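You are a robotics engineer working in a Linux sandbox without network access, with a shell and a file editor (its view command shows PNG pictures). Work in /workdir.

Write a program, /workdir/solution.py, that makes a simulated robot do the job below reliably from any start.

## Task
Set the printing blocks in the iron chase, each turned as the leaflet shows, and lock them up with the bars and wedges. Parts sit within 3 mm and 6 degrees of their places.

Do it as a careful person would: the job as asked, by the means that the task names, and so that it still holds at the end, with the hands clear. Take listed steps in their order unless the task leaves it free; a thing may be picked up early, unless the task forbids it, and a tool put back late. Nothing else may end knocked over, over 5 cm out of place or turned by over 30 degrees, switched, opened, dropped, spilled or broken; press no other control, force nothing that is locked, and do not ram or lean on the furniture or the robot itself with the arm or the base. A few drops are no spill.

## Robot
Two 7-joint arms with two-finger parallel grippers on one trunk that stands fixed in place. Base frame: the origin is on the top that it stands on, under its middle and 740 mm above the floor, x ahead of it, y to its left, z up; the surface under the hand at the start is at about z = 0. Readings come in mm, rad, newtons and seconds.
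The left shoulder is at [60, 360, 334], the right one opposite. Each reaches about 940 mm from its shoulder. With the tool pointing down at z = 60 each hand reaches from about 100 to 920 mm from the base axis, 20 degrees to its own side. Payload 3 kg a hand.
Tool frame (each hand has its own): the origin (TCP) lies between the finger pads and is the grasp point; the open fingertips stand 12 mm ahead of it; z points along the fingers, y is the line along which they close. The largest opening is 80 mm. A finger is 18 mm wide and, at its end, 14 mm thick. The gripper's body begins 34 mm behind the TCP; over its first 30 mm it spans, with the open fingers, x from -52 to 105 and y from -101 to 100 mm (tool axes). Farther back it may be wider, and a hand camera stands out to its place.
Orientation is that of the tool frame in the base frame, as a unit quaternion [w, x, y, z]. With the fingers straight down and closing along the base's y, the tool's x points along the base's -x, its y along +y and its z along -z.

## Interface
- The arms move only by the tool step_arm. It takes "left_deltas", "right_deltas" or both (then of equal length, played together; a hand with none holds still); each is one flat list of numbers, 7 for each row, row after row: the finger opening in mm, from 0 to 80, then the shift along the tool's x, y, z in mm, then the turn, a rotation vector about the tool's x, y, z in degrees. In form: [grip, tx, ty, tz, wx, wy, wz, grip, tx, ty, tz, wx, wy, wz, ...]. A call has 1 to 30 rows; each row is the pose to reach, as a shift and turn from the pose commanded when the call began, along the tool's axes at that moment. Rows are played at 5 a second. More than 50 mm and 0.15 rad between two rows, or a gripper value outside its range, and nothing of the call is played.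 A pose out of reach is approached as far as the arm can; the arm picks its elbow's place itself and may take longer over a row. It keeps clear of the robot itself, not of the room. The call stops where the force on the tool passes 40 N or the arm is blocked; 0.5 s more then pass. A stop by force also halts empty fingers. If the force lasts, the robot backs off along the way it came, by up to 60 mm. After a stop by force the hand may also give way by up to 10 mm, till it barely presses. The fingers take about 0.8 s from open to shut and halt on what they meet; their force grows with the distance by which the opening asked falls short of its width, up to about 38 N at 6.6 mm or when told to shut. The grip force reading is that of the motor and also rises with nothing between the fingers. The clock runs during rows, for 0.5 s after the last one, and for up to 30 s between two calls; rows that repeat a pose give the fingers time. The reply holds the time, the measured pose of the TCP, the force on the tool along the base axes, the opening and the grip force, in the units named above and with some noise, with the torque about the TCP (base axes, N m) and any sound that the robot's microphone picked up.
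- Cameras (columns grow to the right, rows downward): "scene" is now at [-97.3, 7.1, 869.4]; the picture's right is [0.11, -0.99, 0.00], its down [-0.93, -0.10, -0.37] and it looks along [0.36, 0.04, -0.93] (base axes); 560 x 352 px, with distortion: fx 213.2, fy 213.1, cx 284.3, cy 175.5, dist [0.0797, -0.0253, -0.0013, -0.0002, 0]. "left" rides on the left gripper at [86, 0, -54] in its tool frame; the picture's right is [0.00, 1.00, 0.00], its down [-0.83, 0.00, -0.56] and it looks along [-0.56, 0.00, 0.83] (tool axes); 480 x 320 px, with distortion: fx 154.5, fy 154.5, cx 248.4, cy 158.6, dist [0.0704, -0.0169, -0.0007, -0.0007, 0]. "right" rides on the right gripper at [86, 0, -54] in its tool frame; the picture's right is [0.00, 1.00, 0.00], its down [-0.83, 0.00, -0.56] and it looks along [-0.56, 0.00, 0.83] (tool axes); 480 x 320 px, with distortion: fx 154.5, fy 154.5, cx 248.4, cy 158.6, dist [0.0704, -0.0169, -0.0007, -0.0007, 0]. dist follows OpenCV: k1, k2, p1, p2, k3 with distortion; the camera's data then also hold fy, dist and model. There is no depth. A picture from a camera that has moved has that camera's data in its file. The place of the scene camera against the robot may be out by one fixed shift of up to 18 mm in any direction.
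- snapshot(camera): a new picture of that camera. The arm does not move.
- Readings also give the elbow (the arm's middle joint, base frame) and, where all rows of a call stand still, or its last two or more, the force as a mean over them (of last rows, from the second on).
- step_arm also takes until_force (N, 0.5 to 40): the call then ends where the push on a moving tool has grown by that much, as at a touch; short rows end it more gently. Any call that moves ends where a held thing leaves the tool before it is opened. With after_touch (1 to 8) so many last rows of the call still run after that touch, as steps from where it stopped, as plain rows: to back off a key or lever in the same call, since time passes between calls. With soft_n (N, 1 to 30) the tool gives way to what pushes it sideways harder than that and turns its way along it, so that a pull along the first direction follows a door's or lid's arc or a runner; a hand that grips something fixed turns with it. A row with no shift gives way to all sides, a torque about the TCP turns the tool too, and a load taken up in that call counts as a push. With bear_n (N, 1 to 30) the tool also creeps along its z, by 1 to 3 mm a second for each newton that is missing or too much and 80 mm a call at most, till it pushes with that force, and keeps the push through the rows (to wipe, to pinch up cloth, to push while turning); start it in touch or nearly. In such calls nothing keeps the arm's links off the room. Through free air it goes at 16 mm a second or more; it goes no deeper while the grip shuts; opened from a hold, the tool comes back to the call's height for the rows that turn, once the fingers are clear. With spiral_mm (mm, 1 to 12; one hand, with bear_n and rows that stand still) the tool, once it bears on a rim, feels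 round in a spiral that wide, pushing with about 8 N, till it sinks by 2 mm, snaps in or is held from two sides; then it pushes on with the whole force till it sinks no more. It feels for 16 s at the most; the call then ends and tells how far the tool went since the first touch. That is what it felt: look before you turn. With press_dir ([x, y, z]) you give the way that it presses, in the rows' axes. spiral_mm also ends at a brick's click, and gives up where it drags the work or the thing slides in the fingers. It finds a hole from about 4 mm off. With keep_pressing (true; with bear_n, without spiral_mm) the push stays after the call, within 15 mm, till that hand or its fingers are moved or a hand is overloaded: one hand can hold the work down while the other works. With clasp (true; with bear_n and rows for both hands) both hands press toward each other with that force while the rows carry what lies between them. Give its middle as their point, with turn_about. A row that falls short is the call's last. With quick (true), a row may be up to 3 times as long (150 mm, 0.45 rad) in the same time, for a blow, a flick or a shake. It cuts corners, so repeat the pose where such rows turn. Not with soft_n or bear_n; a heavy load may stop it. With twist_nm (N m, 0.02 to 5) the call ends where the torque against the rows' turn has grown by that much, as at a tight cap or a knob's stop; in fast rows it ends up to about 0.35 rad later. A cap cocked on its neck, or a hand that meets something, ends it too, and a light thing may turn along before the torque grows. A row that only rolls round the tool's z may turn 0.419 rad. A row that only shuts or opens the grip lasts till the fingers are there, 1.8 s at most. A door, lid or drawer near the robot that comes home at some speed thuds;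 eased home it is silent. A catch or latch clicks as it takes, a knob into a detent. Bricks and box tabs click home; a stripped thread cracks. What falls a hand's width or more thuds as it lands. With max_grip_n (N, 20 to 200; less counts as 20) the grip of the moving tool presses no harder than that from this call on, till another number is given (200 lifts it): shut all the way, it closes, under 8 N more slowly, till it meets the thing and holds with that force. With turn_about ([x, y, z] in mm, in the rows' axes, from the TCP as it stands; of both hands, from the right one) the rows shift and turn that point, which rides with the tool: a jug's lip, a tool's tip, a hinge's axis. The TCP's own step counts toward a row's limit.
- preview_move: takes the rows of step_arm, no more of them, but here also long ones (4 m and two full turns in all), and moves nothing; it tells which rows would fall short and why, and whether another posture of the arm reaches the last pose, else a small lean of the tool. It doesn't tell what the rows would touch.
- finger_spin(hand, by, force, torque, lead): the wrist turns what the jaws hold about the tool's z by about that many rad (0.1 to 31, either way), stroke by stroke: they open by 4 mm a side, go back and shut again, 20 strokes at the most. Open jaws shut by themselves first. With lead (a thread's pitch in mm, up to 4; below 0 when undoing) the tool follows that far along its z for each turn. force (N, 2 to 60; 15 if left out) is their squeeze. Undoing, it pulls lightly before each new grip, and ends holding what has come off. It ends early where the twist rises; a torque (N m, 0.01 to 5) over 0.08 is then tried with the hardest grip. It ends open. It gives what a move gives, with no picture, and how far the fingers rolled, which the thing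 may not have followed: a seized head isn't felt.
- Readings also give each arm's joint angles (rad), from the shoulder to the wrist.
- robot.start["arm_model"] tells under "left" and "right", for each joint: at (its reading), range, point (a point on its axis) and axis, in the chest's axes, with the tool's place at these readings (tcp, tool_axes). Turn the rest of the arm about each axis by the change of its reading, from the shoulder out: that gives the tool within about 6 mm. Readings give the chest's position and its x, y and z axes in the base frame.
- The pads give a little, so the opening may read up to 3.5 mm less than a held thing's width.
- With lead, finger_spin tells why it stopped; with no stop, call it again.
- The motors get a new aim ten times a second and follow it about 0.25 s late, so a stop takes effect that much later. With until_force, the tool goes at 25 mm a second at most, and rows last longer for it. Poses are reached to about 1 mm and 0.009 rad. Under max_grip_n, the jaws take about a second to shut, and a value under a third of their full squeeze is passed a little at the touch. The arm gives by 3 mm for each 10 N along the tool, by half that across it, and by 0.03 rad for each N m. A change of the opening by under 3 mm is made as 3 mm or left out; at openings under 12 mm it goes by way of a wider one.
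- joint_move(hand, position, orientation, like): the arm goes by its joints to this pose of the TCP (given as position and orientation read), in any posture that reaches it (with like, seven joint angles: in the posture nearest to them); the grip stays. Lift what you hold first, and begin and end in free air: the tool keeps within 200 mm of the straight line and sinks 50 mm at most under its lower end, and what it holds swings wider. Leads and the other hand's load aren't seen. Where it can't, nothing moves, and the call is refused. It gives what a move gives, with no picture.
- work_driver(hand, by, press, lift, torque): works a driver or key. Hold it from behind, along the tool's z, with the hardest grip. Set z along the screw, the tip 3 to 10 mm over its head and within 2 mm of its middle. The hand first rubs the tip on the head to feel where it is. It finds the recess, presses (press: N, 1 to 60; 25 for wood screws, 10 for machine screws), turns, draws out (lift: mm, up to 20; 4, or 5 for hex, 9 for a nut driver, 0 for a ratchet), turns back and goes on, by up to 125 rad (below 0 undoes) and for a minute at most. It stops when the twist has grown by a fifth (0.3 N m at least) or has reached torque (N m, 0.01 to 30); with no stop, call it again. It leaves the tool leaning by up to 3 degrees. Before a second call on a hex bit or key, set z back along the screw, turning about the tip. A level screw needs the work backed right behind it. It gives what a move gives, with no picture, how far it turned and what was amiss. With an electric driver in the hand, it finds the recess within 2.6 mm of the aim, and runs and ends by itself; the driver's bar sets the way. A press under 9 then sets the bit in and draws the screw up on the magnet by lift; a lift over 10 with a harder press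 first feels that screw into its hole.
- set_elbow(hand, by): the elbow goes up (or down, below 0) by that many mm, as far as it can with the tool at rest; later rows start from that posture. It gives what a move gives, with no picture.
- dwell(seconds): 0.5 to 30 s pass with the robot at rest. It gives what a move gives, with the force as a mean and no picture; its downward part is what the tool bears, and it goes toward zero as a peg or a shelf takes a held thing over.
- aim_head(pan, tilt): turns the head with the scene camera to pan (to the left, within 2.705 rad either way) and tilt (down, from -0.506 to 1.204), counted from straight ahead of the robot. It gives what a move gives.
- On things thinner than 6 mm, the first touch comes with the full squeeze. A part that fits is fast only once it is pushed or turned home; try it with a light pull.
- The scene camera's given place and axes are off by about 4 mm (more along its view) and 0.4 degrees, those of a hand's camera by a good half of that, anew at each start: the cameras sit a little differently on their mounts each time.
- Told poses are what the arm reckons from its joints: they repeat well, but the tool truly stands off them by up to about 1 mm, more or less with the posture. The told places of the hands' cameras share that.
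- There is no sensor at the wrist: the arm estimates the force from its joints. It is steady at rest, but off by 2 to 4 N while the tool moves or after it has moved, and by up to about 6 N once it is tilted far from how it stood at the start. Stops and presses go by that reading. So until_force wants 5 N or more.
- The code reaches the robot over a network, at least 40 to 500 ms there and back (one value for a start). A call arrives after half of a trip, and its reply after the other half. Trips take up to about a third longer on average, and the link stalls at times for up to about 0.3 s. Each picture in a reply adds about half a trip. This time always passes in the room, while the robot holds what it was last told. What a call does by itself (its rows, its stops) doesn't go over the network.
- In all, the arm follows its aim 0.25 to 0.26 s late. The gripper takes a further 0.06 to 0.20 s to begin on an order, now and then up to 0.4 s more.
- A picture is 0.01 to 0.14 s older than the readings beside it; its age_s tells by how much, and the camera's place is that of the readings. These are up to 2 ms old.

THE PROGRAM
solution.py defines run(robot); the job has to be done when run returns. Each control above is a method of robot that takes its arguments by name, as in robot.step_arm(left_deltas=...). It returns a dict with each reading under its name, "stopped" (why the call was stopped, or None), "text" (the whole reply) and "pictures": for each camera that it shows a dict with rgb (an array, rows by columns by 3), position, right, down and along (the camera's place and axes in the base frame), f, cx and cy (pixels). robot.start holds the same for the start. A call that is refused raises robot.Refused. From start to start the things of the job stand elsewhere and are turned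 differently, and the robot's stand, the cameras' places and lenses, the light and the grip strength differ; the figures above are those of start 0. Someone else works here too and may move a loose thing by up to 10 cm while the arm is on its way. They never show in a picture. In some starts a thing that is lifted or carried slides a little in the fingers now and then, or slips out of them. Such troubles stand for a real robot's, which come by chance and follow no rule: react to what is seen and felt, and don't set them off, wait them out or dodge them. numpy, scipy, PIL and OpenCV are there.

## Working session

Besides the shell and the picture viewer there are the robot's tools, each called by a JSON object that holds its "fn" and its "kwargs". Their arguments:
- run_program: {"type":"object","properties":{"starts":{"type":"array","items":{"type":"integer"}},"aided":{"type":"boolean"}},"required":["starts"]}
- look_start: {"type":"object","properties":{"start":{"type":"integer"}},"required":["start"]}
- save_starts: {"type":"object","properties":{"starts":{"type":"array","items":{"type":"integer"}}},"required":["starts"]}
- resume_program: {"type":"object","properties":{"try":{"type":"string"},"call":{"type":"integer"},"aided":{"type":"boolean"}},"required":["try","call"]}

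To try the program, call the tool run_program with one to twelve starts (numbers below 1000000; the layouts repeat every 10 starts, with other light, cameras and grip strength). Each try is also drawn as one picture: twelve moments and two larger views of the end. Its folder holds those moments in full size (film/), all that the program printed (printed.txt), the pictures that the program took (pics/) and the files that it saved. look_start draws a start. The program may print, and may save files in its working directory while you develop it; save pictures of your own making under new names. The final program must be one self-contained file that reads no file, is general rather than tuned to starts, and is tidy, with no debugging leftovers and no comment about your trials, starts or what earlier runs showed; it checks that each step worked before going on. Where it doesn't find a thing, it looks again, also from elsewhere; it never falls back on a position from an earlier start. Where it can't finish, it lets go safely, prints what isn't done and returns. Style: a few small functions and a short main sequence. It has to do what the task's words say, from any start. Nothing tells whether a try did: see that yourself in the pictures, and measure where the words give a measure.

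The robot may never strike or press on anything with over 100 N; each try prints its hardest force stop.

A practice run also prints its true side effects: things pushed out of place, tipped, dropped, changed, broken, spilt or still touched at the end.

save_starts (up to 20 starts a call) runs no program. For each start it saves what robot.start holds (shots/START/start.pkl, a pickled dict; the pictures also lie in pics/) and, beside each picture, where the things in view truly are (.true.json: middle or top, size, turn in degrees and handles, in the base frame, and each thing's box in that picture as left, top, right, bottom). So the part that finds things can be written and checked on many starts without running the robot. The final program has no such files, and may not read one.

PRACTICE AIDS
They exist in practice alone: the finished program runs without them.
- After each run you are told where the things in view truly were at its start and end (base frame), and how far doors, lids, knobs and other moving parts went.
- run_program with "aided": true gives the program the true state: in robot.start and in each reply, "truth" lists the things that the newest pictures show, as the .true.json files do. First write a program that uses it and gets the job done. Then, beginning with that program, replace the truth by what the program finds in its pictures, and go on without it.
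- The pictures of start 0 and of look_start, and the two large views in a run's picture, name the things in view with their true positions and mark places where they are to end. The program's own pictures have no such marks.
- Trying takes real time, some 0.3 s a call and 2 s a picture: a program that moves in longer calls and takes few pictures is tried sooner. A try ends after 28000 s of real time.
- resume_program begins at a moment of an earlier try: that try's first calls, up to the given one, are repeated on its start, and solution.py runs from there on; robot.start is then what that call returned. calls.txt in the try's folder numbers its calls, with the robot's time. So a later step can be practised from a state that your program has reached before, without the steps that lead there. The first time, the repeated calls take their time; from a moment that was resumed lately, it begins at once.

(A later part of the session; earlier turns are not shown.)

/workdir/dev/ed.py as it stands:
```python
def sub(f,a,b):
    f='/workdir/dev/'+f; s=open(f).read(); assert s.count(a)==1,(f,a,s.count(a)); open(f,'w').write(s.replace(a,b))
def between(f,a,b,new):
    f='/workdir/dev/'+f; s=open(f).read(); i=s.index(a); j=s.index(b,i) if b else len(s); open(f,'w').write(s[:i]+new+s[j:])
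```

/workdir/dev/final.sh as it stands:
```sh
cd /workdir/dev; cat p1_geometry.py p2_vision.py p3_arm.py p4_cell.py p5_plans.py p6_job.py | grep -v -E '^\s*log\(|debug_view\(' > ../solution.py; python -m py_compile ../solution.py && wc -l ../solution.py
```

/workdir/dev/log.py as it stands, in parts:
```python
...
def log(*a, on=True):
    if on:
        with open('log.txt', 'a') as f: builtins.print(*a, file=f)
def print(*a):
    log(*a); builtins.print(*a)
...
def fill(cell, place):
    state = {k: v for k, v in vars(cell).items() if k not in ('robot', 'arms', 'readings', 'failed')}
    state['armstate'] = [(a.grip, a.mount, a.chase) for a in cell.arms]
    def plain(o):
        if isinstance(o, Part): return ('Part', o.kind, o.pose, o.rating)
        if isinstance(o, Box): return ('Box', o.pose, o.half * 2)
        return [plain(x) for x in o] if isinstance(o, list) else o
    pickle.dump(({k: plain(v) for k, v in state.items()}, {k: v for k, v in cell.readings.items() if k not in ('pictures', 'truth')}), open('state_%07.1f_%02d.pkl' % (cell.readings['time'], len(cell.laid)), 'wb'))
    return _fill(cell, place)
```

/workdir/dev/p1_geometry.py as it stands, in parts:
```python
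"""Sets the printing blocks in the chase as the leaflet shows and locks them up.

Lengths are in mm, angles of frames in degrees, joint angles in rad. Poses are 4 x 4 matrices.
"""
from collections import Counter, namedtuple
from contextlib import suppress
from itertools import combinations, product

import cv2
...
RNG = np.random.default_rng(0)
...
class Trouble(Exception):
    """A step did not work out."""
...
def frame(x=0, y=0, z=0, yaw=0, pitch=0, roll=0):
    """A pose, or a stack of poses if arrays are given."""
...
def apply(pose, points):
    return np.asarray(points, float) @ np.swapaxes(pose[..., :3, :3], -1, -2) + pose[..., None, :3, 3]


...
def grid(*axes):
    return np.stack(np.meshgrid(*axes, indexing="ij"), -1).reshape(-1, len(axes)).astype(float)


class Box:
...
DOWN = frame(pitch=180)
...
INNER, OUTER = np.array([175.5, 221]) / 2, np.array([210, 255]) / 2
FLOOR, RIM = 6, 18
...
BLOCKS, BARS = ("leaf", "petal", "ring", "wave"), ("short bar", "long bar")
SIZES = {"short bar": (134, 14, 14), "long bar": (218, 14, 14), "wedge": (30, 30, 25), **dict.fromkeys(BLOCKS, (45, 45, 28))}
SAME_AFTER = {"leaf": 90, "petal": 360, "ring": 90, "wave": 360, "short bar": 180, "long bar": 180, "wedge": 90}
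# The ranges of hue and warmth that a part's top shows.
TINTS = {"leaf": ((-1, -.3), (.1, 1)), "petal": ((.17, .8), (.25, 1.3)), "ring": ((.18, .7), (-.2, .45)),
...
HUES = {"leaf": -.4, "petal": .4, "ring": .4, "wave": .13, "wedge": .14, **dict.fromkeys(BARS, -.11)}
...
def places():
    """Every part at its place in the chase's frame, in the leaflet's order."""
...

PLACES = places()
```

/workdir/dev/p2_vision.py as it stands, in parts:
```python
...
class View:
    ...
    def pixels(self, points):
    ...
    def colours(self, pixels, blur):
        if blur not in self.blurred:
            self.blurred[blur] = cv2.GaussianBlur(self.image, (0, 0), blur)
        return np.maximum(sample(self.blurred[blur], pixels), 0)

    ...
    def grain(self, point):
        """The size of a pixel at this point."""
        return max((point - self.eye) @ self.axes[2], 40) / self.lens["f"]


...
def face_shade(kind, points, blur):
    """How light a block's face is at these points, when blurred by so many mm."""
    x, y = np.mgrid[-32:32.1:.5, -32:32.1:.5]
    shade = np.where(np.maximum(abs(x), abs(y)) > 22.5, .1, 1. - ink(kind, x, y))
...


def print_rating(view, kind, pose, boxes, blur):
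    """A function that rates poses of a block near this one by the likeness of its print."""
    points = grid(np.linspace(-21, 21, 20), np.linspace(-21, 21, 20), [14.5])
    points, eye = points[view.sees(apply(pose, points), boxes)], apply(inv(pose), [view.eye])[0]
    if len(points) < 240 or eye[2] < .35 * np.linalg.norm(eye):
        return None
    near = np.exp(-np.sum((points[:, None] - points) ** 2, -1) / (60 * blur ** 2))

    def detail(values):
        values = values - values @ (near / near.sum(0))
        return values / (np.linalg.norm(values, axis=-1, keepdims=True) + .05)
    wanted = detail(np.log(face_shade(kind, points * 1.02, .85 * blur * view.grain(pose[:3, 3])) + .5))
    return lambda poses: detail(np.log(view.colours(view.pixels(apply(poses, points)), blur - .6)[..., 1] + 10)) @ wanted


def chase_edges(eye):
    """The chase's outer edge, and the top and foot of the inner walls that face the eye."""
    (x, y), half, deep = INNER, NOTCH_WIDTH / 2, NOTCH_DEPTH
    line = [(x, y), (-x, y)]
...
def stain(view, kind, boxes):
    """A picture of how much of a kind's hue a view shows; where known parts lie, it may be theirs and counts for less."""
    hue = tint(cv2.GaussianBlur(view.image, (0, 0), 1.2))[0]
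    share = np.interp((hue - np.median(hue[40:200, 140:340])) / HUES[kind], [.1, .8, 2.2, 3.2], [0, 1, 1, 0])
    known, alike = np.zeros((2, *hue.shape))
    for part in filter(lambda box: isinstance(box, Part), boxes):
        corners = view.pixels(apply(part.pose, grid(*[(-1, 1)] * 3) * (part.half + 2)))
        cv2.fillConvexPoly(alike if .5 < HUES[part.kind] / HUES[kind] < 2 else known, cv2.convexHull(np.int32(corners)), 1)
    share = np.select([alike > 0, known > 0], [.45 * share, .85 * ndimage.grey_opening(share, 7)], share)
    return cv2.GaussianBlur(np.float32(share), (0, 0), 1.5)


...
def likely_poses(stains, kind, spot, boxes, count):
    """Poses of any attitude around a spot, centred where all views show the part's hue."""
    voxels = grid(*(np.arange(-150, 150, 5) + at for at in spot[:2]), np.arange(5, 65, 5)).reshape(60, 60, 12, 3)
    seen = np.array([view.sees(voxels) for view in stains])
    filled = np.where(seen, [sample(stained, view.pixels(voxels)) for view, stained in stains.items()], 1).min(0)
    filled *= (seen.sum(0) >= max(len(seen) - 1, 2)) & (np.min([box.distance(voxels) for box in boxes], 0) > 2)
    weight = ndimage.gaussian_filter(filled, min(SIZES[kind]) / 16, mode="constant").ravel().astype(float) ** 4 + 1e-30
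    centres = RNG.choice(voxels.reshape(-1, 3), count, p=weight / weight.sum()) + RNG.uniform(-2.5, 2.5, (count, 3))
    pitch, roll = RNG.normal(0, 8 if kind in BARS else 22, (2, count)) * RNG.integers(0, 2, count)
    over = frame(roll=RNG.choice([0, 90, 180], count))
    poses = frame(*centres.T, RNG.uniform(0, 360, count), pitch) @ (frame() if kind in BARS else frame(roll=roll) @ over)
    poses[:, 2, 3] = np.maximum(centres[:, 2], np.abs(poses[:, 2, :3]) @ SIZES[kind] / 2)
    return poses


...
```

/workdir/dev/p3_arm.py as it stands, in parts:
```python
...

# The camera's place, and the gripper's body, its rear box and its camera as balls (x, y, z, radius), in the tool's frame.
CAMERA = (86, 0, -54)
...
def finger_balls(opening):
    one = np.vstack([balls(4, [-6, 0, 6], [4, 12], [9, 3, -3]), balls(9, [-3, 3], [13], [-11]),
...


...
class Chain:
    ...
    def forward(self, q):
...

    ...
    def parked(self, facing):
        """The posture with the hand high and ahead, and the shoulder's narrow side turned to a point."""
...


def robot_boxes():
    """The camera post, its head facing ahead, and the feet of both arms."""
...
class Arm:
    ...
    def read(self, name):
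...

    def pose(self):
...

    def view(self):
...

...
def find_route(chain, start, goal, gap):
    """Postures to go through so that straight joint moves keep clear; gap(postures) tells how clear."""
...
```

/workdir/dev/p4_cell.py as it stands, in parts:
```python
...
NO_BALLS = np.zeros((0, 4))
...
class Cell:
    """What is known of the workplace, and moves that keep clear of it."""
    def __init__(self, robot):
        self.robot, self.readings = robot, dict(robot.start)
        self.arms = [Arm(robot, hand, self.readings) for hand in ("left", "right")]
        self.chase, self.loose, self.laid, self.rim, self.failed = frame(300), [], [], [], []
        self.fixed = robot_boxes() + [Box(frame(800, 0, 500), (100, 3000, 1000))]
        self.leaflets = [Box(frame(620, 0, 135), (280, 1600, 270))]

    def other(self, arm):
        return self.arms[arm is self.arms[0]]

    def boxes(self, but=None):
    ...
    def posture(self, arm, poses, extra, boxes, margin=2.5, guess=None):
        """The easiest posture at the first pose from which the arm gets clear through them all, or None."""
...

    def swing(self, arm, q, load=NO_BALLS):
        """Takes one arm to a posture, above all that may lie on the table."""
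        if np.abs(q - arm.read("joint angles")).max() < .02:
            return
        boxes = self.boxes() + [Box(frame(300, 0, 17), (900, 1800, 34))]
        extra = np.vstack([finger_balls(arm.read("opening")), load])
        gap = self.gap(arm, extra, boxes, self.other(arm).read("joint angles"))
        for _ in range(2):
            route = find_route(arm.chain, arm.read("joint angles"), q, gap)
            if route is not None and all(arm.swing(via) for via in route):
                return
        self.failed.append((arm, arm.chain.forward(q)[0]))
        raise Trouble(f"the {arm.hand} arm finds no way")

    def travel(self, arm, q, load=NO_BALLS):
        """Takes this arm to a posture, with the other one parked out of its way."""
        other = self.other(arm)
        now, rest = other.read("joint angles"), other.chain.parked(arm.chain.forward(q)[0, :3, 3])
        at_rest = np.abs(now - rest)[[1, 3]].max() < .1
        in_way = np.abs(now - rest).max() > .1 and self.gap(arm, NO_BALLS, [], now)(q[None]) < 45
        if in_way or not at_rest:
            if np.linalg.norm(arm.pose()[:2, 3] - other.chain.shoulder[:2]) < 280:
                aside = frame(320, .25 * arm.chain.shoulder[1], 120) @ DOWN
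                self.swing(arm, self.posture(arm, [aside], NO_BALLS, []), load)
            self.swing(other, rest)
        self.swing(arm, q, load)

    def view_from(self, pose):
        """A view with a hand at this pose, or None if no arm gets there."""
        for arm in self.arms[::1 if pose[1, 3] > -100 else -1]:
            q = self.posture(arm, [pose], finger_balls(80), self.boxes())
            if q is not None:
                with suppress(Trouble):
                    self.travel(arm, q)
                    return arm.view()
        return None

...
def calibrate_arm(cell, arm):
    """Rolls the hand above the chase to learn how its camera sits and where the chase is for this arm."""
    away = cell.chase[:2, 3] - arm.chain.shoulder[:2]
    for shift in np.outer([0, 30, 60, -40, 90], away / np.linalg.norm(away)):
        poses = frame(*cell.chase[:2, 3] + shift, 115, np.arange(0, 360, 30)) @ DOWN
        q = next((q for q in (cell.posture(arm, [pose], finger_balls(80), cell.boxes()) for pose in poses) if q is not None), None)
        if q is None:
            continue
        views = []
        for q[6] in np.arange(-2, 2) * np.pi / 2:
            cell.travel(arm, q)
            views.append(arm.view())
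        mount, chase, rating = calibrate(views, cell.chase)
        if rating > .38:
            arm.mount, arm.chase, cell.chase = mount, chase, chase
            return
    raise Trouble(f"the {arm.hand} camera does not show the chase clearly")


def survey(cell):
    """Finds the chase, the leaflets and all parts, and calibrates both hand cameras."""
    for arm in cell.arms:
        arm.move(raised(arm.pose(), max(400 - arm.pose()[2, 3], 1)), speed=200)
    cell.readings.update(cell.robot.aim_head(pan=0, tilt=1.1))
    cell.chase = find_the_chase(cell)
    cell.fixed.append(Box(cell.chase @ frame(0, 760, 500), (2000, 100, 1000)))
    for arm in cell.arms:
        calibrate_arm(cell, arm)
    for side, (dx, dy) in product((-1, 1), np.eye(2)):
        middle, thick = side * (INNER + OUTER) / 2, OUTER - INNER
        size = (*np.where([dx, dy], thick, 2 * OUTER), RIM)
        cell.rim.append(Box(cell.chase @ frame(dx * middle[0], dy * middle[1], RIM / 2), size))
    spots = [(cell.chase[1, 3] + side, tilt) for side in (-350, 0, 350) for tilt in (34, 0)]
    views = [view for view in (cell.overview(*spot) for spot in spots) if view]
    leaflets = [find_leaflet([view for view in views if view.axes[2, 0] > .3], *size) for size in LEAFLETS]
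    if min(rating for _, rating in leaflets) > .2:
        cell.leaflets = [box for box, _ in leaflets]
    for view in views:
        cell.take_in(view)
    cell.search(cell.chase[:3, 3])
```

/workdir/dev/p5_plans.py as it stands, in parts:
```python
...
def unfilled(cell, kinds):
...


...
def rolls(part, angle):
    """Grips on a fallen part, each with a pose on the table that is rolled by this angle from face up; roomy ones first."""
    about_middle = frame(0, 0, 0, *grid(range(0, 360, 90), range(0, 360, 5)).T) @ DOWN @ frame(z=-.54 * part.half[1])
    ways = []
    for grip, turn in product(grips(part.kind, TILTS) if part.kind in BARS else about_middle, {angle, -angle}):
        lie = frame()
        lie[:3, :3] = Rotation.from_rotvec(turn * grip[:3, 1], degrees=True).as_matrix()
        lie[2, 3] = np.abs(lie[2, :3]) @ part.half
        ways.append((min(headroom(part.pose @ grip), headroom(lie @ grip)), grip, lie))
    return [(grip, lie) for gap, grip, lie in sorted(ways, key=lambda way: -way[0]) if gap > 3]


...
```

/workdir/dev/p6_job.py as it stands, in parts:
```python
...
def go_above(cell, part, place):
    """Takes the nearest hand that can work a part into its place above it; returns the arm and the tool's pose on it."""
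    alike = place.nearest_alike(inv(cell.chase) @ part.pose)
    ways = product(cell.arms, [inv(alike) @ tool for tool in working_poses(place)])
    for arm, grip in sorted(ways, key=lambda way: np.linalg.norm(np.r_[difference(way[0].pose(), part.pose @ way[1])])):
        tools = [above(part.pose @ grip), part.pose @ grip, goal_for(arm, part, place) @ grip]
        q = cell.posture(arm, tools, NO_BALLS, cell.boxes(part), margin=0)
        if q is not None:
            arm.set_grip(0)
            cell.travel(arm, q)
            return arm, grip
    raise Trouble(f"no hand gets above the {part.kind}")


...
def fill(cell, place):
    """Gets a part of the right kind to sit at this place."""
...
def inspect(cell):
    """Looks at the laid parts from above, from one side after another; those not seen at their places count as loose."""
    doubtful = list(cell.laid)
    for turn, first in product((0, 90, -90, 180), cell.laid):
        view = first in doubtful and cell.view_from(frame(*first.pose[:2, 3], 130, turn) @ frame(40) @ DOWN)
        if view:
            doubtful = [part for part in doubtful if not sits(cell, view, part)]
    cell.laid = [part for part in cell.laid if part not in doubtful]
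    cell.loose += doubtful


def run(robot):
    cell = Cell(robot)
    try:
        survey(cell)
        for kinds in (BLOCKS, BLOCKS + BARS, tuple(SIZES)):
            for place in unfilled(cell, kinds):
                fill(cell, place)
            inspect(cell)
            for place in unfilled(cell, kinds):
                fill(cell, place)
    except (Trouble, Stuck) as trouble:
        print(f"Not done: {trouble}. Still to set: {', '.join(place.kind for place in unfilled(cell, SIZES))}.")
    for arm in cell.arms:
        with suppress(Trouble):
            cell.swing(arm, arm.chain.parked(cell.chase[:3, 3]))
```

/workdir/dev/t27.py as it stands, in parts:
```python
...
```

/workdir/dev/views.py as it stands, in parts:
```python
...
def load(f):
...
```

```bash
cd /workdir/dev; cat > /tmp/e.py <<'E'
from ed import *
between('p1_geometry.py','"""Sets the printing','from collections','''"""Sets the printing blocks in the chase as the leaflet shows and locks them up.

The hand cameras find the chase and the parts. Each block and bar is set down beside its place, where the
fingers have room, and slid home with the shut fingertips. The wedges are pressed into their notches last.

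Lengths are in mm, angles of frames in degrees, joint angles in rad. Poses are 4 x 4 matrices.
"""
''')
sub('p1_geometry.py','''SIZES = {"short bar": (134, 14, 14), "long bar": (218, 14, 14), "wedge": (30, 30, 25), **dict.fromkeys(BLOCKS, (45, 45, 28))}''',
'''SIZES = {"short bar": (134, 14, 14), "long bar": (218, 14, 14), "wedge": (30, 30, 25),
         **dict.fromkeys(BLOCKS, (45, 45, 28))}
# The turn after which a part looks the same.''')
sub('p2_vision.py','''    wanted = detail(np.log(face_shade(kind, points * 1.02, .85 * blur * view.grain(pose[:3, 3])) + .5))
    return lambda poses: detail(np.log(view.colours(view.pixels(apply(poses, points)), blur - .6)[..., 1] + 10)) @ wanted
''','''    wanted = detail(np.log(face_shade(kind, points * 1.02, .85 * blur * view.grain(pose[:3, 3])) + .5))

    def rate(poses):
        green = view.colours(view.pixels(apply(poses, points)), blur - .6)[..., 1]
        return detail(np.log(green + 10)) @ wanted
    return rate
''')
sub('p2_vision.py','''    """A picture of how much of a kind's hue a view shows; where known parts lie, it may be theirs and counts for less."""''',
'''    """A picture of how much of a kind's hue a view shows. It counts for less where it may be a known part's."""''')
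sub('p2_vision.py','''        corners = view.pixels(apply(part.pose, grid(*[(-1, 1)] * 3) * (part.half + 2)))
        cv2.fillConvexPoly(alike if .5 < HUES[part.kind] / HUES[kind] < 2 else known, cv2.convexHull(np.int32(corners)), 1)''',
'''        corners = np.int32(view.pixels(apply(part.pose, grid(*[(-1, 1)] * 3) * (part.half + 2))))
        cv2.fillConvexPoly(alike if .5 < HUES[part.kind] / HUES[kind] < 2 else known, cv2.convexHull(corners), 1)''')
sub('p2_vision.py','''    over = frame(roll=RNG.choice([0, 90, 180], count))
    poses = frame(*centres.T, RNG.uniform(0, 360, count), pitch) @ (frame() if kind in BARS else frame(roll=roll) @ over)
''','''    roll = 0 if kind in BARS else roll + RNG.choice([0, 90, 180], count)
    poses = frame(*centres.T, RNG.uniform(0, 360, count), pitch, roll)
''')
sub('p3_arm.py','''# The camera's place, and the gripper's body, its rear box and its camera as balls (x, y, z, radius), in the tool's frame.''',
'''# In the tool's frame: the camera's place, and the gripper with its camera as balls (x, y, z, radius).''')
sub('p4_cell.py','''        q = next((q for q in (cell.posture(arm, [pose], finger_balls(80), cell.boxes()) for pose in poses) if q is not None), None)
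''','''        postures = (cell.posture(arm, [pose], finger_balls(80), cell.boxes()) for pose in poses)
        q = next((q for q in postures if q is not None), None)
''')
sub('p5_plans.py','''    """Grips on a fallen part, each with a pose on the table that is rolled by this angle from face up; roomy ones first."""''',
'''    """Grips on a fallen part, roomy ones first, each with a pose on the table that is so far rolled from face up."""''')
sub('p6_job.py','''    """Takes the nearest hand that can work a part into its place above it; returns the arm and the tool's pose on it."""''',
'''    """Takes the nearest hand that can work a part home above it; returns the arm and the tool's pose on the part."""''')
sub('p6_job.py','''    """Looks at the laid parts from above, from one side after another; those not seen at their places count as loose."""''',
'''    """Looks down at the laid parts from one side after another; those not seen at their places count as loose."""''')
between('p4_cell.py','    def swing(self, arm, q, load=NO_BALLS):','    def view_from(','''    def swing(self, arm, q, load=NO_BALLS):
        """Takes one arm to a posture, above all that may lie on the table; False if there is no way."""
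        if np.abs(q - arm.read("joint angles")).max() < .02:
            return True
        boxes = self.boxes() + [Box(frame(300, 0, 17), (900, 1800, 34))]
        extra = np.vstack([finger_balls(arm.read("opening")), load])
        gap = self.gap(arm, extra, boxes, self.other(arm).read("joint angles"))
        routes = (find_route(arm.chain, arm.read("joint angles"), q, gap) for _ in range(2))
        return any(route is not None and all(arm.swing(via) for via in route) for route in routes)

    def travel(self, arm, q, load=NO_BALLS):
        """Takes this arm to a posture, with the other one parked out of its way."""
        other, goal, swings = self.other(arm), arm.chain.forward(q)[0], []
        now, rest = other.read("joint angles"), other.chain.parked(goal[:3, 3])
        at_rest = np.abs(now - rest)[[1, 3]].max() < .1
        in_way = np.abs(now - rest).max() > .1 and self.gap(arm, NO_BALLS, [], now)(q[None]) < 45
        if in_way or not at_rest:
            if np.linalg.norm(arm.pose()[:2, 3] - other.chain.shoulder[:2]) < 280:
                swings.append((arm, self.aside[arm], load))
            swings.append((other, rest))
        if not all(self.swing(*swing) for swing in swings + [(arm, q, load)]):
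            self.failed.append((arm, goal))
            raise Trouble(f"the {arm.hand} arm finds no way")

''')
sub('p4_cell.py','''        self.chase, self.loose, self.laid, self.rim, self.failed = frame(300), [], [], [], []
        self.fixed = robot_boxes() + [Box(frame(800, 0, 500), (100, 3000, 1000))]
        self.leaflets = [Box(frame(620, 0, 135), (280, 1600, 270))]
''','''        self.chase, self.loose, self.laid, self.rim, self.failed = frame(300), [], [], [], []
        # The wall behind the table, and all the room that the leaflets may take till they are found.
        self.fixed = robot_boxes() + [Box(frame(800, 0, 500), (100, 3000, 1000))]
        self.leaflets = [Box(frame(620, 0, 135), (280, 1600, 270))]
        self.aside = {arm: self.posture(arm, [frame(320, .25 * arm.chain.shoulder[1], 120) @ DOWN], NO_BALLS, [])
                      for arm in self.arms}
''')
sub('p4_cell.py','''    cell.fixed.append(Box(cell.chase @ frame(0, 760, 500), (2000, 100, 1000)))
''','''    left_wall = Box(cell.chase @ frame(0, 760, 500), (2000, 100, 1000))
    cell.fixed.append(left_wall)
''')
between('p4_cell.py','''    for side, (dx, dy) in product((-1, 1), np.eye(2)):''','''    spots = [(cell.chase[1, 3] + side, tilt) for side''','''    cell.rim = rim_boxes(cell.chase)
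''')
sub('p1_geometry.py','''PLACES = places()
''','''PLACES = places()


def rim_boxes(chase):
    (x, y), (deep, wide) = (INNER + OUTER) / 2, OUTER - INNER
    return ([Box(chase @ frame(side * x, 0, RIM / 2), (deep, 2 * OUTER[1], RIM)) for side in (-1, 1)]
            + [Box(chase @ frame(0, side * y, RIM / 2), (2 * OUTER[0], wide, RIM)) for side in (-1, 1)])
''')
between('p6_job.py','def run(robot):',None,'''def lay(cell, kinds):
    """Fills the places of these kinds in the leaflet's order, looks the work over and mends what is amiss."""
    for place in unfilled(cell, kinds):
        fill(cell, place)
    inspect(cell)
    for place in unfilled(cell, kinds):
        fill(cell, place)


def run(robot):
    cell = Cell(robot)
    try:
        survey(cell)
        lay(cell, BLOCKS)
        lay(cell, BLOCKS + BARS)
        lay(cell, BLOCKS + BARS + ("wedge",))
    except (Trouble, Stuck, robot.Refused) as trouble:
        print(f"Not done: {trouble}. Still to set: {', '.join(place.kind for place in unfilled(cell, SIZES))}.")
    for arm in cell.arms:
        cell.swing(arm, arm.chain.parked(cell.chase[:3, 3]))
''')
sub('log.py',"('robot', 'arms', 'readings', 'failed')","('robot', 'arms', 'readings', 'failed', 'aside')")
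E
PYTHONPATH=. python /tmp/e.py; sh final.sh; awk 'length>120{print FNR": "length": "$0}' ../solution.py; sh build.sh log.py; python t27.py 2>&1 | head -4
python - <<'E'
import sys,pickle; sys.path.insert(0,'/workdir')
import solution as S, glob
st=pickle.load(open(sorted(glob.glob('/workdir/shots/*/start.pkl'))[0],'rb'))
class R: start=st
c=S.Cell(R); print(list(c.aside.values()))
for b in S.rim_boxes(S.frame(300)): print(b.pose[:3,3],b.half)
E
```

```text
1549 ../solution.py
1596 ../solution.py
030_start15/fall_01 wedge [430. 105.  15.] 1.45 | wedge 0.62*, wave 0.49*, petal 0.50*, ring 0.48*, leaf 0.56, short bar 0.51
030_start15/fall_05 petal [372.  72.  23.] 1.52 | wedge 0.47*, wave 0.38*, petal 0.53*, ring 0.49*, leaf 0.61, short bar 0.51*
030_start15/fall_11 wave [ 357. -152.   47.] 1.22 | wedge 0.90*, wave 0.59*, petal 0.52*, ring 0.51*, leaf 0.42*, short bar 0.62*
030_start15/fall_13 wedge [347. -20.  50.] 1.14 | wedge 0.57, wave 0.56, petal 0.51, ring 0.52, leaf 0.62*, short bar 0.53*
[array([ 0.8, -0. ,  0. ,  2.8, -0. ,  0.4,  0.8]), array([ 0.8, -0. ,  0. ,  2.8,  0. ,  0.4,  0.8])]
[203.6   0.    9. ] [  8.6 127.5   9. ]
[396.4   0.    9. ] [  8.6 127.5   9. ]
[ 300. -119.    9.] [105.    8.5   9. ]
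[300. 119.   9.] [105.    8.5   9. ]
```

{"fn": "run_program", "kwargs": {"starts": [22,23,25,27,30,34]}}

```text
start 22: the program ran to its end; ended at 917 s after 491 calls; force stops 1, the hardest at 40 N; side effects: none; picture: runs/032_start22/film.png
truly, at the start (base frame, mm): green leaf block middle [454.0, -47.0, 14.0], turned 128.0 degrees; red petal block middle [224.0, -284.0, 14.0], turned -80.0 degrees; red petal block middle [159.0, 22.0, 14.0], turned 150.0 degrees; green leaf block middle [337.0, -168.0, 14.0], turned -103.0 degrees; purple ring block middle [152.0, -97.0, 14.0], turned -151.0 degrees; red petal block middle [240.0, 334.0, 14.0], turned -105.0 degrees; red petal block middle [77.0, -178.0, 14.0], turned 32.0 degrees; purple ring block middle [192.0, 141.0, 14.0], turned 121.0 degrees; blue wave block middle [-2.0, 205.0, 14.0], turned -144.0 degrees; blue wave block middle [203.0, -202.0, 14.0], turned 170.0 degrees; blue wave block middle [279.0, -360.0, 14.0], turned -105.0 degrees; blue wave block middle [223.0, 447.0, 14.0], turned 69.0 degrees; short locking bar middle [467.0, -194.0, 7.0], turned -99.0 degrees; long locking bar middle [399.0, 291.0, 7.0], turned 72.0 degrees; brown wedge middle [424.0, -480.0, 13.0], turned -8.0 degrees; brown wedge middle [306.0, -244.0, 13.0], turned 14.0 degrees
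truly, at the end (base frame, mm): green leaf block middle [372.0, -57.0, 20.0], turned 90.0 degrees; red petal block middle [371.0, 33.0, 20.0], turned -90.0 degrees; red petal block middle [327.0, -12.0, 20.0], turned 90.0 degrees; green leaf block middle [371.0, 78.0, 20.0], turned -90.0 degrees; purple ring block middle [327.0, -57.0, 20.0], turned -90.0 degrees; red petal block middle [372.0, -12.0, 20.0], turned -180.0 degrees; red petal block middle [326.0, 33.0, 20.0], turned 0.0 degrees; purple ring block middle [326.0, 78.0, 20.0], turned 90.0 degrees; blue wave block middle [282.0, -58.0, 20.0], turned -90.0 degrees; blue wave block middle [281.0, 78.0, 20.0], turned -90.0 degrees; blue wave block middle [281.0, 33.0, 20.0], turned -90.0 degrees; blue wave block middle [282.0, -12.0, 20.0], turned -90.0 degrees; short locking bar middle [326.0, -87.0, 13.0], turned -180.0 degrees; long locking bar middle [252.0, -9.0, 13.0], turned 90.0 degrees; brown wedge middle [229.0, 55.0, 19.0], turned 90.0 degrees; brown wedge middle [228.0, -36.0, 19.0], turned 0.0 degrees
Trying again: the left arm finds no way.

start 23: the program ran to its end; ended at 1314 s after 638 calls; force stops 1, the hardest at 40 N; side effects: none; picture: runs/032_start23/film.png
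truly, at the start (base frame, mm): green leaf block middle [283.0, 482.0, 14.0], turned 97.0 degrees; red petal block middle [273.0, -55.0, 14.0], turned 124.0 degrees; red petal block middle [276.0, 588.0, 14.0], turned 113.0 degrees; green leaf block middle [132.0, 245.0, 14.0], turned 92.0 degrees; purple ring block middle [9.0, -161.0, 14.0], turned -62.0 degrees; red petal block middle [136.0, 43.0, 14.0], turned 152.0 degrees; purple ring block middle [379.0, 416.0, 14.0], turned 90.0 degrees; blue wave block middle [379.0, 493.0, 14.0], turned 41.0 degrees; blue wave block middle [262.0, -141.0, 14.0], turned -4.0 degrees; blue wave block middle [193.0, -34.0, 14.0], turned 76.0 degrees; blue wave block middle [377.0, 572.0, 14.0], turned 31.0 degrees; short locking bar middle [409.0, -79.0, 7.0], turned 90.0 degrees; long locking bar middle [442.0, 228.0, 7.0], turned 81.0 degrees; brown wedge middle [323.0, 18.0, 13.0], turned -103.0 degrees; brown wedge middle [121.0, -131.0, 13.0], turned 12.0 degrees; brown wedge middle [452.0, 46.0, 13.0], turned -108.0 degrees
truly, at the end (base frame, mm): green leaf block middle [371.0, 143.0, 20.0], turned 0.0 degrees; red petal block middle [371.0, 233.0, 20.0], turned -90.0 degrees; red petal block middle [326.0, 233.0, 20.0], turned 0.0 degrees; green leaf block middle [371.0, 278.0, 20.0], turned 90.0 degrees; purple ring block middle [326.0, 278.0, 20.0], turned -90.0 degrees; red petal block middle [326.0, 188.0, 20.0], turned 90.0 degrees; red petal block middle [371.0, 188.0, 20.0], turned -180.0 degrees; purple ring block middle [326.0, 143.0, 20.0], turned 0.0 degrees; blue wave block middle [281.0, 143.0, 20.0], turned -90.0 degrees; blue wave block middle [281.0, 233.0, 20.0], turned -90.0 degrees; blue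 wave block middle [281.0, 278.0, 20.0], turned -90.0 degrees; blue wave block middle [281.0, 188.0, 20.0], turned -90.0 degrees; short locking bar middle [326.0, 113.0, 13.0], turned -180.0 degrees; long locking bar middle [252.0, 190.0, 13.0], turned 90.0 degrees; brown wedge middle [228.0, 164.0, 19.0], turned 0.0 degrees; brown wedge middle [326.0, 91.0, 19.0], turned -180.0 degrees

start 25: the program ran to its end; ended at 2634 s after 1044 calls; force stops 0; side effects: none; picture: runs/032_start25/film.png
truly, at the start (base frame, mm): green leaf block middle [161.0, 81.0, 14.0], turned -95.0 degrees; red petal block middle [300.0, -409.0, 14.0], turned 180.0 degrees; red petal block middle [194.0, 248.0, 14.0], turned 173.0 degrees; green leaf block middle [444.0, -224.0, 14.0], turned -5.0 degrees; purple ring block middle [228.0, -264.0, 14.0], turned 88.0 degrees; red petal block middle [442.0, -106.0, 14.0], turned 116.0 degrees; red petal block middle [458.0, -550.0, 14.0], turned 88.0 degrees; purple ring block middle [319.0, 78.0, 14.0], turned -19.0 degrees; blue wave block middle [359.0, 367.0, 14.0], turned -19.0 degrees; blue wave block middle [205.0, -531.0, 14.0], turned 81.0 degrees; blue wave block middle [70.0, -142.0, 14.0], turned -172.0 degrees; blue wave block middle [239.0, 116.0, 14.0], turned 52.0 degrees; short locking bar middle [362.0, -302.0, 7.0], turned 115.0 degrees; long locking bar middle [455.0, 54.0, 7.0], turned -93.0 degrees; brown wedge middle [417.0, -465.0, 13.0], turned -20.0 degrees; brown wedge middle [96.0, -205.0, 13.0], turned 5.0 degrees
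truly, at the end (base frame, mm): green leaf block middle [371.0, -157.0, 20.0], turned -180.0 degrees; red petal block middle [327.0, -67.0, 20.0], turned 0.0 degrees; red petal block middle [194.0, 248.0, 14.0], turned 173.0 degrees; green leaf block middle [372.0, -22.0, 20.0], turned 0.0 degrees; purple ring block middle [228.0, -264.0, 14.0], turned 88.0 degrees; red petal block middle [372.0, -112.0, 20.0], turned 180.0 degrees; red petal block middle [372.0, -67.0, 20.0], turned -90.0 degrees; purple ring block middle [327.0, -22.0, 20.0], turned 0.0 degrees; blue wave block middle [359.0, 367.0, 14.0], turned -19.0 degrees; blue wave block middle [70.0, -142.0, 14.0], turned -172.0 degrees; blue wave block middle [239.0, 116.0, 14.0], turned 52.0 degrees; short locking bar middle [362.0, -302.0, 7.0], turned 115.0 degrees; long locking bar middle [455.0, 54.0, 7.0], turned -93.0 degrees; brown wedge middle [417.0, -465.0, 13.0], turned -20.0 degrees; brown wedge middle [96.0, -205.0, 13.0], turned 5.0 degrees; brown wedge middle [293.0, -505.0, 13.0], turned 161.0 degrees
Trying again: a petal is not where it was.
Not done: no petal can be reached. Still to set: petal, ring, wave, wave, wave, wave, short bar, long bar, wedge, wedge, wedge.

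start 27: the program ran to its end; ended at 1038 s after 619 calls; force stops 1, the hardest at 40 N; side effects: none; picture: runs/032_start27/film.png
truly, at the start (base frame, mm): green leaf block middle [164.0, 189.0, 14.0], turned -35.0 degrees; red petal block middle [239.0, -361.0, 14.0], turned -29.0 degrees; red petal block middle [134.0, 21.0, 14.0], turned 132.0 degrees; green leaf block middle [341.0, -256.0, 14.0], turned 96.0 degrees; purple ring block middle [201.0, -262.0, 14.0], turned 70.0 degrees; red petal block middle [438.0, 95.0, 14.0], turned -174.0 degrees; red petal block middle [104.0, -66.0, 14.0], turned 70.0 degrees; purple ring block middle [325.0, 159.0, 14.0], turned -63.0 degrees; blue wave block middle [408.0, 191.0, 14.0], turned -77.0 degrees; blue wave block middle [262.0, -433.0, 14.0], turned 180.0 degrees; blue wave block middle [199.0, -170.0, 14.0], turned -84.0 degrees; blue wave block middle [216.0, 329.0, 14.0], turned -153.0 degrees; short locking bar middle [497.0, 30.0, 7.0], turned -87.0 degrees; long locking bar middle [270.0, 405.0, 7.0], turned -172.0 degrees; brown wedge middle [515.0, -443.0, 13.0], turned 51.0 degrees; brown wedge middle [438.0, -170.0, 13.0], turned 19.0 degrees
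truly, at the end (base frame, mm): green leaf block middle [372.0, 77.0, 20.0], turned -90.0 degrees; red petal block middle [372.0, -13.0, 20.0], turned 180.0 degrees; red petal block middle [327.0, 32.0, 20.0], turned 0.0 degrees; green leaf block middle [372.0, -58.0, 20.0], turned 90.0 degrees; purple ring block middle [327.0, -58.0, 20.0], turned 90.0 degrees; red petal block middle [372.0, 32.0, 20.0], turned -90.0 degrees; red petal block middle [327.0, -13.0, 20.0], turned 90.0 degrees; purple ring block middle [327.0, 77.0, 20.0], turned -90.0 degrees; blue wave block middle [282.0, 77.0, 20.0], turned -90.0 degrees; blue wave block middle [282.0, -58.0, 20.0], turned -90.0 degrees; blue wave block middle [282.0, 32.0, 20.0], turned -90.0 degrees; blue wave block middle [282.0, -13.0, 20.0], turned -90.0 degrees; short locking bar middle [326.0, -87.0, 13.0], turned 180.0 degrees; long locking bar middle [252.0, -10.0, 13.0], turned -90.0 degrees; brown wedge middle [230.0, 55.0, 19.0], turned -180.0 degrees; brown wedge middle [326.0, -110.0, 19.0], turned 0.0 degrees
Trying again: a short bar is not where it was.
Trying again: a long bar is not where it was.

start 30: the program ran to its end; ended at 912 s after 517 calls; force stops 0; side effects: none; picture: runs/032_start30/film.png
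truly, at the start (base frame, mm): green leaf block middle [407.0, 393.0, 14.0], turned -132.0 degrees; red petal block middle [497.0, -308.0, 14.0], turned -100.0 degrees; red petal block middle [24.0, 199.0, 14.0], turned -13.0 degrees; green leaf block middle [120.0, -73.0, 14.0], turned 20.0 degrees; purple ring block middle [203.0, -173.0, 14.0], turned 117.0 degrees; red petal block middle [103.0, 154.0, 14.0], turned 142.0 degrees; red petal block middle [251.0, -264.0, 14.0], turned -37.0 degrees; blue wave block middle [336.0, 561.0, 14.0], turned -88.0 degrees; blue wave block middle [453.0, -142.0, 14.0], turned 13.0 degrees; blue wave block middle [232.0, -57.0, 14.0], turned 17.0 degrees; blue wave block middle [218.0, 369.0, 14.0], turned -4.0 degrees; short locking bar middle [303.0, -157.0, 7.0], turned -133.0 degrees; long locking bar middle [355.0, 470.0, 7.0], turned 174.0 degrees; brown wedge middle [403.0, 298.0, 13.0], turned 17.0 degrees; brown wedge middle [457.0, 105.0, 13.0], turned 99.0 degrees; brown wedge middle [128.0, -259.0, 13.0], turned -157.0 degrees
truly, at the end (base frame, mm): green leaf block middle [371.0, 228.0, 20.0], turned -180.0 degrees; red petal block middle [371.0, 183.0, 20.0], turned -90.0 degrees; red petal block middle [326.0, 138.0, 20.0], turned 90.0 degrees; green leaf block middle [371.0, 93.0, 20.0], turned 90.0 degrees; purple ring block middle [326.0, 228.0, 20.0], turned -180.0 degrees; red petal block middle [326.0, 183.0, 20.0], turned 0.0 degrees; red petal block middle [371.0, 138.0, 20.0], turned -180.0 degrees; purple ring block middle [326.0, 93.0, 20.0], turned -90.0 degrees; blue wave block middle [281.0, 138.0, 20.0], turned -90.0 degrees; blue wave block middle [281.0, 228.0, 20.0], turned -90.0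 degrees; blue wave block middle [281.0, 183.0, 20.0], turned -90.0 degrees; blue wave block middle [281.0, 93.0, 20.0], turned -90.0 degrees; short locking bar middle [326.0, 63.0, 13.0], turned 180.0 degrees; long locking bar middle [252.0, 140.0, 13.0], turned -90.0 degrees; brown wedge middle [230.0, 115.0, 19.0], turned 90.0 degrees; brown wedge middle [229.0, 205.0, 19.0], turned 91.0 degrees
Trying again: a leaf slipped out of the fingers.

start 34: the program ran to its end; ended at 1304 s after 572 calls; force stops 0; side effects: none; picture: runs/032_start34/film.png
truly, at the start (base frame, mm): green leaf block middle [461.0, 322.0, 14.0], turned -51.0 degrees; red petal block middle [470.0, 15.0, 14.0], turned -97.0 degrees; red petal block middle [180.0, 360.0, 14.0], turned 124.0 degrees; green leaf block middle [382.0, -223.0, 14.0], turned 176.0 degrees; purple ring block middle [150.0, -101.0, 14.0], turned 141.0 degrees; red petal block middle [242.0, 475.0, 14.0], turned 70.0 degrees; red petal block middle [91.0, 175.0, 14.0], turned -40.0 degrees; purple ring block middle [50.0, 546.0, 14.0], turned 93.0 degrees; blue wave block middle [302.0, 349.0, 14.0], turned -16.0 degrees; blue wave block middle [215.0, -189.0, 14.0], turned 1.0 degrees; blue wave block middle [469.0, -173.0, 14.0], turned -97.0 degrees; blue wave block middle [173.0, 279.0, 14.0], turned 104.0 degrees; short locking bar middle [384.0, -101.0, 7.0], turned -88.0 degrees; long locking bar middle [383.0, 502.0, 7.0], turned -81.0 degrees; brown wedge middle [464.0, 92.0, 13.0], turned -152.0 degrees; brown wedge middle [456.0, 194.0, 13.0], turned 87.0 degrees
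truly, at the end (base frame, mm): green leaf block middle [372.0, 277.0, 20.0], turned -90.0 degrees; red petal block middle [372.0, 232.0, 20.0], turned -90.0 degrees; red petal block middle [327.0, 232.0, 20.0], turned 0.0 degrees; green leaf block middle [372.0, 142.0, 20.0], turned -90.0 degrees; purple ring block middle [327.0, 277.0, 20.0], turned -180.0 degrees; red petal block middle [372.0, 187.0, 20.0], turned -180.0 degrees; red petal block middle [327.0, 187.0, 20.0], turned 90.0 degrees; purple ring block middle [327.0, 142.0, 20.0], turned 0.0 degrees; blue wave block middle [282.0, 232.0, 20.0], turned -90.0 degrees; blue wave block middle [282.0, 187.0, 20.0], turned -90.0 degrees; blue wave block middle [282.0, 277.0, 20.0], turned -90.0 degrees; blue wave block middle [282.0, 142.0, 20.0], turned -90.0 degrees; short locking bar middle [326.0, 113.0, 13.0], turned 0.0 degrees; long locking bar middle [252.0, 189.0, 13.0], turned 90.0 degrees; brown wedge middle [229.0, 255.0, 19.0], turned -90.0 degrees; brown wedge middle [229.0, 165.0, 19.0], turned 90.0 degrees
Trying again: a petal is not where it was.
Trying again: something is in the way.
```

```bash
cd /workdir; grep -v "^  \(lower\|grip\|bear\|draw\|off\)" runs/032_start25/log.txt | cut -c1-150 | head -70; ls runs/032_start25 | grep state; for s in 27 34; do grep -B5 -A4 "Trying" runs/032_start$s/log.txt | cut -c1-150; done; grep -h -B2 -A2 '!!' runs/032_*/log.txt | cut -c1-120
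```

```text
  look short bar [-1.   0.   0.3] rating 2.07
  closely petal 4 [ 270.  -200.4] -> [ 229.  -261.2   34. ] tilt 9 rating 0.57 t 448.8
  look ring [ 0.2 -0.4  0.3] rating 1.37
  closely petal 4 [270.  -20.4] -> [322.6  79.8  32.4] tilt 12 rating 0.46 t 474.1
  look short bar [-0.   0.5  0.4] rating 2.20
  closely petal 4 [ 420.  -200.4] -> [ 442.3 -103.6   36.1] tilt 7 rating 0.54 t 499.1
  look long bar [ 0.3  2.  -0.1] rating 1.95
  closely petal 4 [420.  -20.4] -> [532.9 -41.5  62. ] tilt 60 rating 0.66 t 518.9
  look wedge [-2.3 -1.8 -5.9] rating 1.65
  closely petal 4 [ 120.  -200.4] -> [ 229.8 -261.5   32.1] tilt 8 rating 0.54 t 538.9
  look leaf [-0.4 -0.3 -0.3] rating 1.39
  closely petal 4 [120.  -20.4] -> [  69.9 -127.6   33.5] tilt 22 rating 0.44 t 554.7
  look short bar [ 0.8 -1.6 -0.2] rating 2.03
  closely petal 4 [ 270.  -380.4] -> [ 297.9 -406.7   32.3] tilt 15 rating 0.63 t 583.3
  look wedge [-1.5  1.3 -3.8] rating 1.43
  closely petal 4 [270.  159.6] -> [202.1 255.9  14. ] tilt 0 rating 0.56 t 614.7
  look short bar [ 0.2  1.  -0.3] rating 1.99
  closely petal 4 [ 420.  -380.4] -> [ 451.8 -517.4   36.1] tilt 131 rating 0.53 t 645.0
  look long bar [-0.6  0.6 -0.2] rating 1.98
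  closely petal 4 [420.  159.6] -> [315.6  77.4  32.7] tilt 14 rating 0.54 t 671.4
  look wedge [ 1.4 -0.6 -2.3] rating 1.51
  closely petal 4 [120.  159.6] -> [193.  251.6  27.1] tilt 32 rating 0.91 t 696.8
  look wedge [-1.4  0.2 -1.5] rating 1.47
  closely petal 4 [193.  251.6] -> [191.9 246.5  28.9] tilt 26 rating 0.83 t 714.8
  look petal [ 0.5 -0.5 -0.1] rating 1.36
  closely petal 4 [ 270.  -560.4] -> [ 298.5 -407.8   35.9] tilt 172 rating 0.57 t 741.8
  look wedge [-1.8  1.3  1.9] rating 1.41
  closely petal 4 [270.  339.6] -> [196.5 256.3  24.6] tilt 80 rating 0.93 t 773.5
  look wedge [ 1.8 -1.1 -1.2] rating 1.50
  closely petal 4 [196.5 256.3] -> [192.3 246.5  29. ] tilt 27 rating 0.80 t 796.4
  look wedge [ 0.  -0.4  0.3] rating 1.73
  closely petal 4 [ 420.  -560.4] -> [ 456.6 -549.7   35.4] tilt 7 rating 0.51 t 817.6
  look wave [ 1.3 -0.1  0.2] rating 1.25
  closely petal 4 [420.  339.6] -> [359.8 368.4  35.7] tilt 9 rating 0.38 t 843.0
  look wave [-0.1  0.4 -0. ] rating 1.18
  closely petal 4 [ 120.  -560.4] -> [ 203.2 -530.6   38. ] tilt 7 rating 0.46 t 868.3
Carry right leaf [ 444.3 -224.3] -> [365.2 -41.   20. ] tilt 0 0 roll 0 t 868.3
  look leaf [-0.   0.1  0. ] rating 1.38
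  look leaf [-0.7  0.4 -0.3] rating 1.36
  look leaf [-2.1  2.1 -0. ] rating 1.38
Carry right petal [ 457.9 -550.2] -> [365.1 -86.   20. ] tilt 0 0 roll 0 t 903.6
  look petal [-0.1 -0.2 -0.1] rating 1.42
  look petal [ 0.7 -0.1 -0.2] rating 1.40
  look petal [1.6 2.2 0.1] rating 1.40
Carry right petal [ 441.6 -106.1] -> [ 352.6 -118.5   20. ] tilt 0 0 roll 0 t 938.8
  look petal [-0.3  0.   0.1] rating 1.42
  look petal [0.8 0.1 0. ] rating 1.39
  look petal [-1.3  1.5 -0.4] rating 1.44
Carry right leaf [160.8  80.9] -> [ 365. -176.   20.] tilt 0 0 roll 0 t 972.1
  look leaf [ 0.1 -0.1 -0. ] rating 1.39
  look leaf [-0.5  0.1  0.1] rating 1.37
  look leaf [-0.2 -0.9  0. ] rating 1.38
Carry left ring [319.2  78.2] -> [308.2 -28.   20. ] tilt 0 0 roll 0 t 1004.4
  look ring [ 0.7 -0.2 -0.6] rating 1.40
  look ring [-0.2  0.5  0.5] rating 1.41
  look ring [ 0.1  0.4 -0.5] rating 1.41
Carry left petal [ 300.3 -409.1] -> [ 305.  -355.4   14. ] tilt 15 15 roll 0 t 1039.8
  look petal [ 0.7 -0.   0.1] rating 1.43
Carry left petal [ 305.  -355.4] -> [320.5 -85.5  20. ] tilt 0 0 roll 0 t 1070.8
  look petal [-3.6  0.7 20.3] rating 0.00
  look petal [-1.6  2.  -0.7] rating 0.00
Trying again: a petal is not where it was.
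  look short bar [-0.3  1.2  0.3] rating 2.01
  closely petal 4 [ 305.  -355.4] -> [ 214.4 -340.2   14. ] tilt 0 rating 1.36 t 1119.4
  look short bar [ 0.5 -1.3  0.2] rating 2.02
  closely petal 4 [ 270.  -380.4] -> [ 216.1 -341.2   34.1] tilt 10 rating 0.65 t 1410.1
  look short bar [ 0.1  0.8 -0.2] rating 1.98
  closely petal 4 [ 420.  -380.4] -> [ 538.  -338.2   63.5] tilt 31 rating 0.52 t 1437.5
  look short bar [-1.3  0.2  0.1] rating 2.07
  closely petal 4 [ 270.  -200.4] -> [322.6 -61.8  45.7] tilt 35 rating 0.60 t 1467.2
state_00868.3_00.pkl
state_00903.6_01.pkl
state_00938.8_02.pkl
state_00972.1_03.pkl
state_01004.4_04.pkl
state_01039.8_05.pkl
state_01882.3_06.pkl
  look short bar [-2.   0.9  0.8] rating 1.94
  bear [-0.1  0.3 -0.1 -0.   0.  -0.2] None [-2.7 -0.8  8.9]
  draw [ 0.1 -1.1  2.7  0.2 -0.  -0.2] None [ 1.7 -1.1  0.8]
  look short bar [ 8.6 -9.4 -0.3] rating 0.90
  look short bar [ 2.9 -5.8  5.9] rating 0.00
Trying again: a short bar is not where it was.
  closely short bar 4 [456.8  30. ] -> [478.6  30.    7. ] tilt 0 rating 1.96 t 701.4
Drag right short bar [478.6  30. ] -> [444.  50.   7.] tilt 0 0 roll 0 t 701.4
  look short bar [1.2 0.  0.4] rating 1.97
  bear [-0.2  0.4 -0.3  0.   0.1  0.3] None [-1.6 -2.1  9.6]
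--
  look short bar [-3.3 -1.   0.1] rating 1.95
  off [-3.3 -0.3  0.1]
Carry left long bar [266.1 405.3] -> [305.  410.3   7. ] tilt 15 15 roll 0 t 805.7
  look long bar [ 3.  -1.7  0.2] rating 0.00
  look long bar [ 3.  -1.8  0.2] rating 0.00
Trying again: a long bar is not where it was.
  closely long bar 4 [266.1 405.3] -> [269.9 404.5   7. ] tilt 0 rating 2.25 t 856.7
Carry left long bar [269.9 404.5] -> [305.  410.3   7. ] tilt 15 15 roll 0 t 856.7
  look long bar [ 0.3 -0.3  0. ] rating 2.52
  lower [ 0.1  0.5  0.4  0.3 -0.1 -0. ] None
  look petal [1.  0.6 0.3] rating 1.41
  off [-0.1 -0.3  0.1]
Carry right petal [ 91.5 174.9] -> [366.6 169.   20. ] tilt 0 0 roll 0 t 189.7
  look petal [  0.6   5.4 -20.5] rating 0.00
  look petal [ 4.8 -1.1 -1.4] rating 0.00
Trying again: a petal is not where it was.
  look wave [-0.1 -0.  -0.3] rating 1.26
  closely petal 4 [ 91.5 174.9] -> [ 12.6 215.5  14. ] tilt 0 rating 1.38 t 227.6
Carry left petal [241.6 474.7] -> [445.  504.6  14. ] tilt 30 30 roll 0 t 227.6
  look petal [ 0.   0.5 -0. ] rating 1.30
--
  look petal [ 0.7 -1.1 -0.2] rating 1.42
  off [-0.3 -0.4 -0.3]
Carry left petal [ 12.6 215.5] -> [200.   14.6  14. ] tilt 53 53 roll 0 t 529.6
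  look petal [ 1.2 -1.1 -0.2] rating 1.44
  lower [-0.  -0.3 -5.6 -0.   0.1 -0.3] None
Trying again: something is in the way.
Carry right petal [ 11.  215.2] -> [200.  -20.4  14. ] tilt 53 53 roll 0 t 550.8
  look petal [-1.   1.4 -0.1] rating 1.42
  lower [ 0.2  0.6 -2.2  0.   0.2  0.3] None
  grip 44.2 35.5
  off [-18.1  -4.8  -0.5]
  bear [-0.2 -0.5 -0.3  0.1 -0.1 -0.2] None [-2.9 -3.   7.8]
   !! 286.4 stopped in row 12 (right hand): the force on the tool passed its limit at 40 N (the readings are from after 
  draw [ 1.1  0.9 -0.9 -0.1  0.1  0.3] stopped in row 1 [-1.6 -0.7  0.5]
  look ring [-1.8 -1.3  0.1] rating 1.41
--
  look ring [-0.6 -0.3  0.1] rating 1.38
  off [17.9 -6.3  0.1]
   !! 656.6 stopped in row 5 (left hand): the force on the tool passed its limit at 40 N (the readings are from after th
  bear [ 0.4 -0.2 -0.4  0.  -0.1  0. ] None [-2.6  0.7 11.6]
  draw [-0.3 -1.2 -0.2  0.   0.   0. ] None [-2.4 -2.5  9.2]
--
  look short bar [1.2 0.  0.4] rating 1.97
  bear [-0.2  0.4 -0.3  0.   0.1  0.3] None [-1.6 -2.1  9.6]
   !! 722.0 stopped in row 14 (right hand): the force on the tool passed its limit at 40 N (the readings are from after 
  draw [-17.4   1.4  -0.3   0.   -0.3   0. ] stopped in row 1 [ 1.1 -2.3  3.5]
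  look short bar [ -8.1 -16.   -0. ] rating 1.99
```

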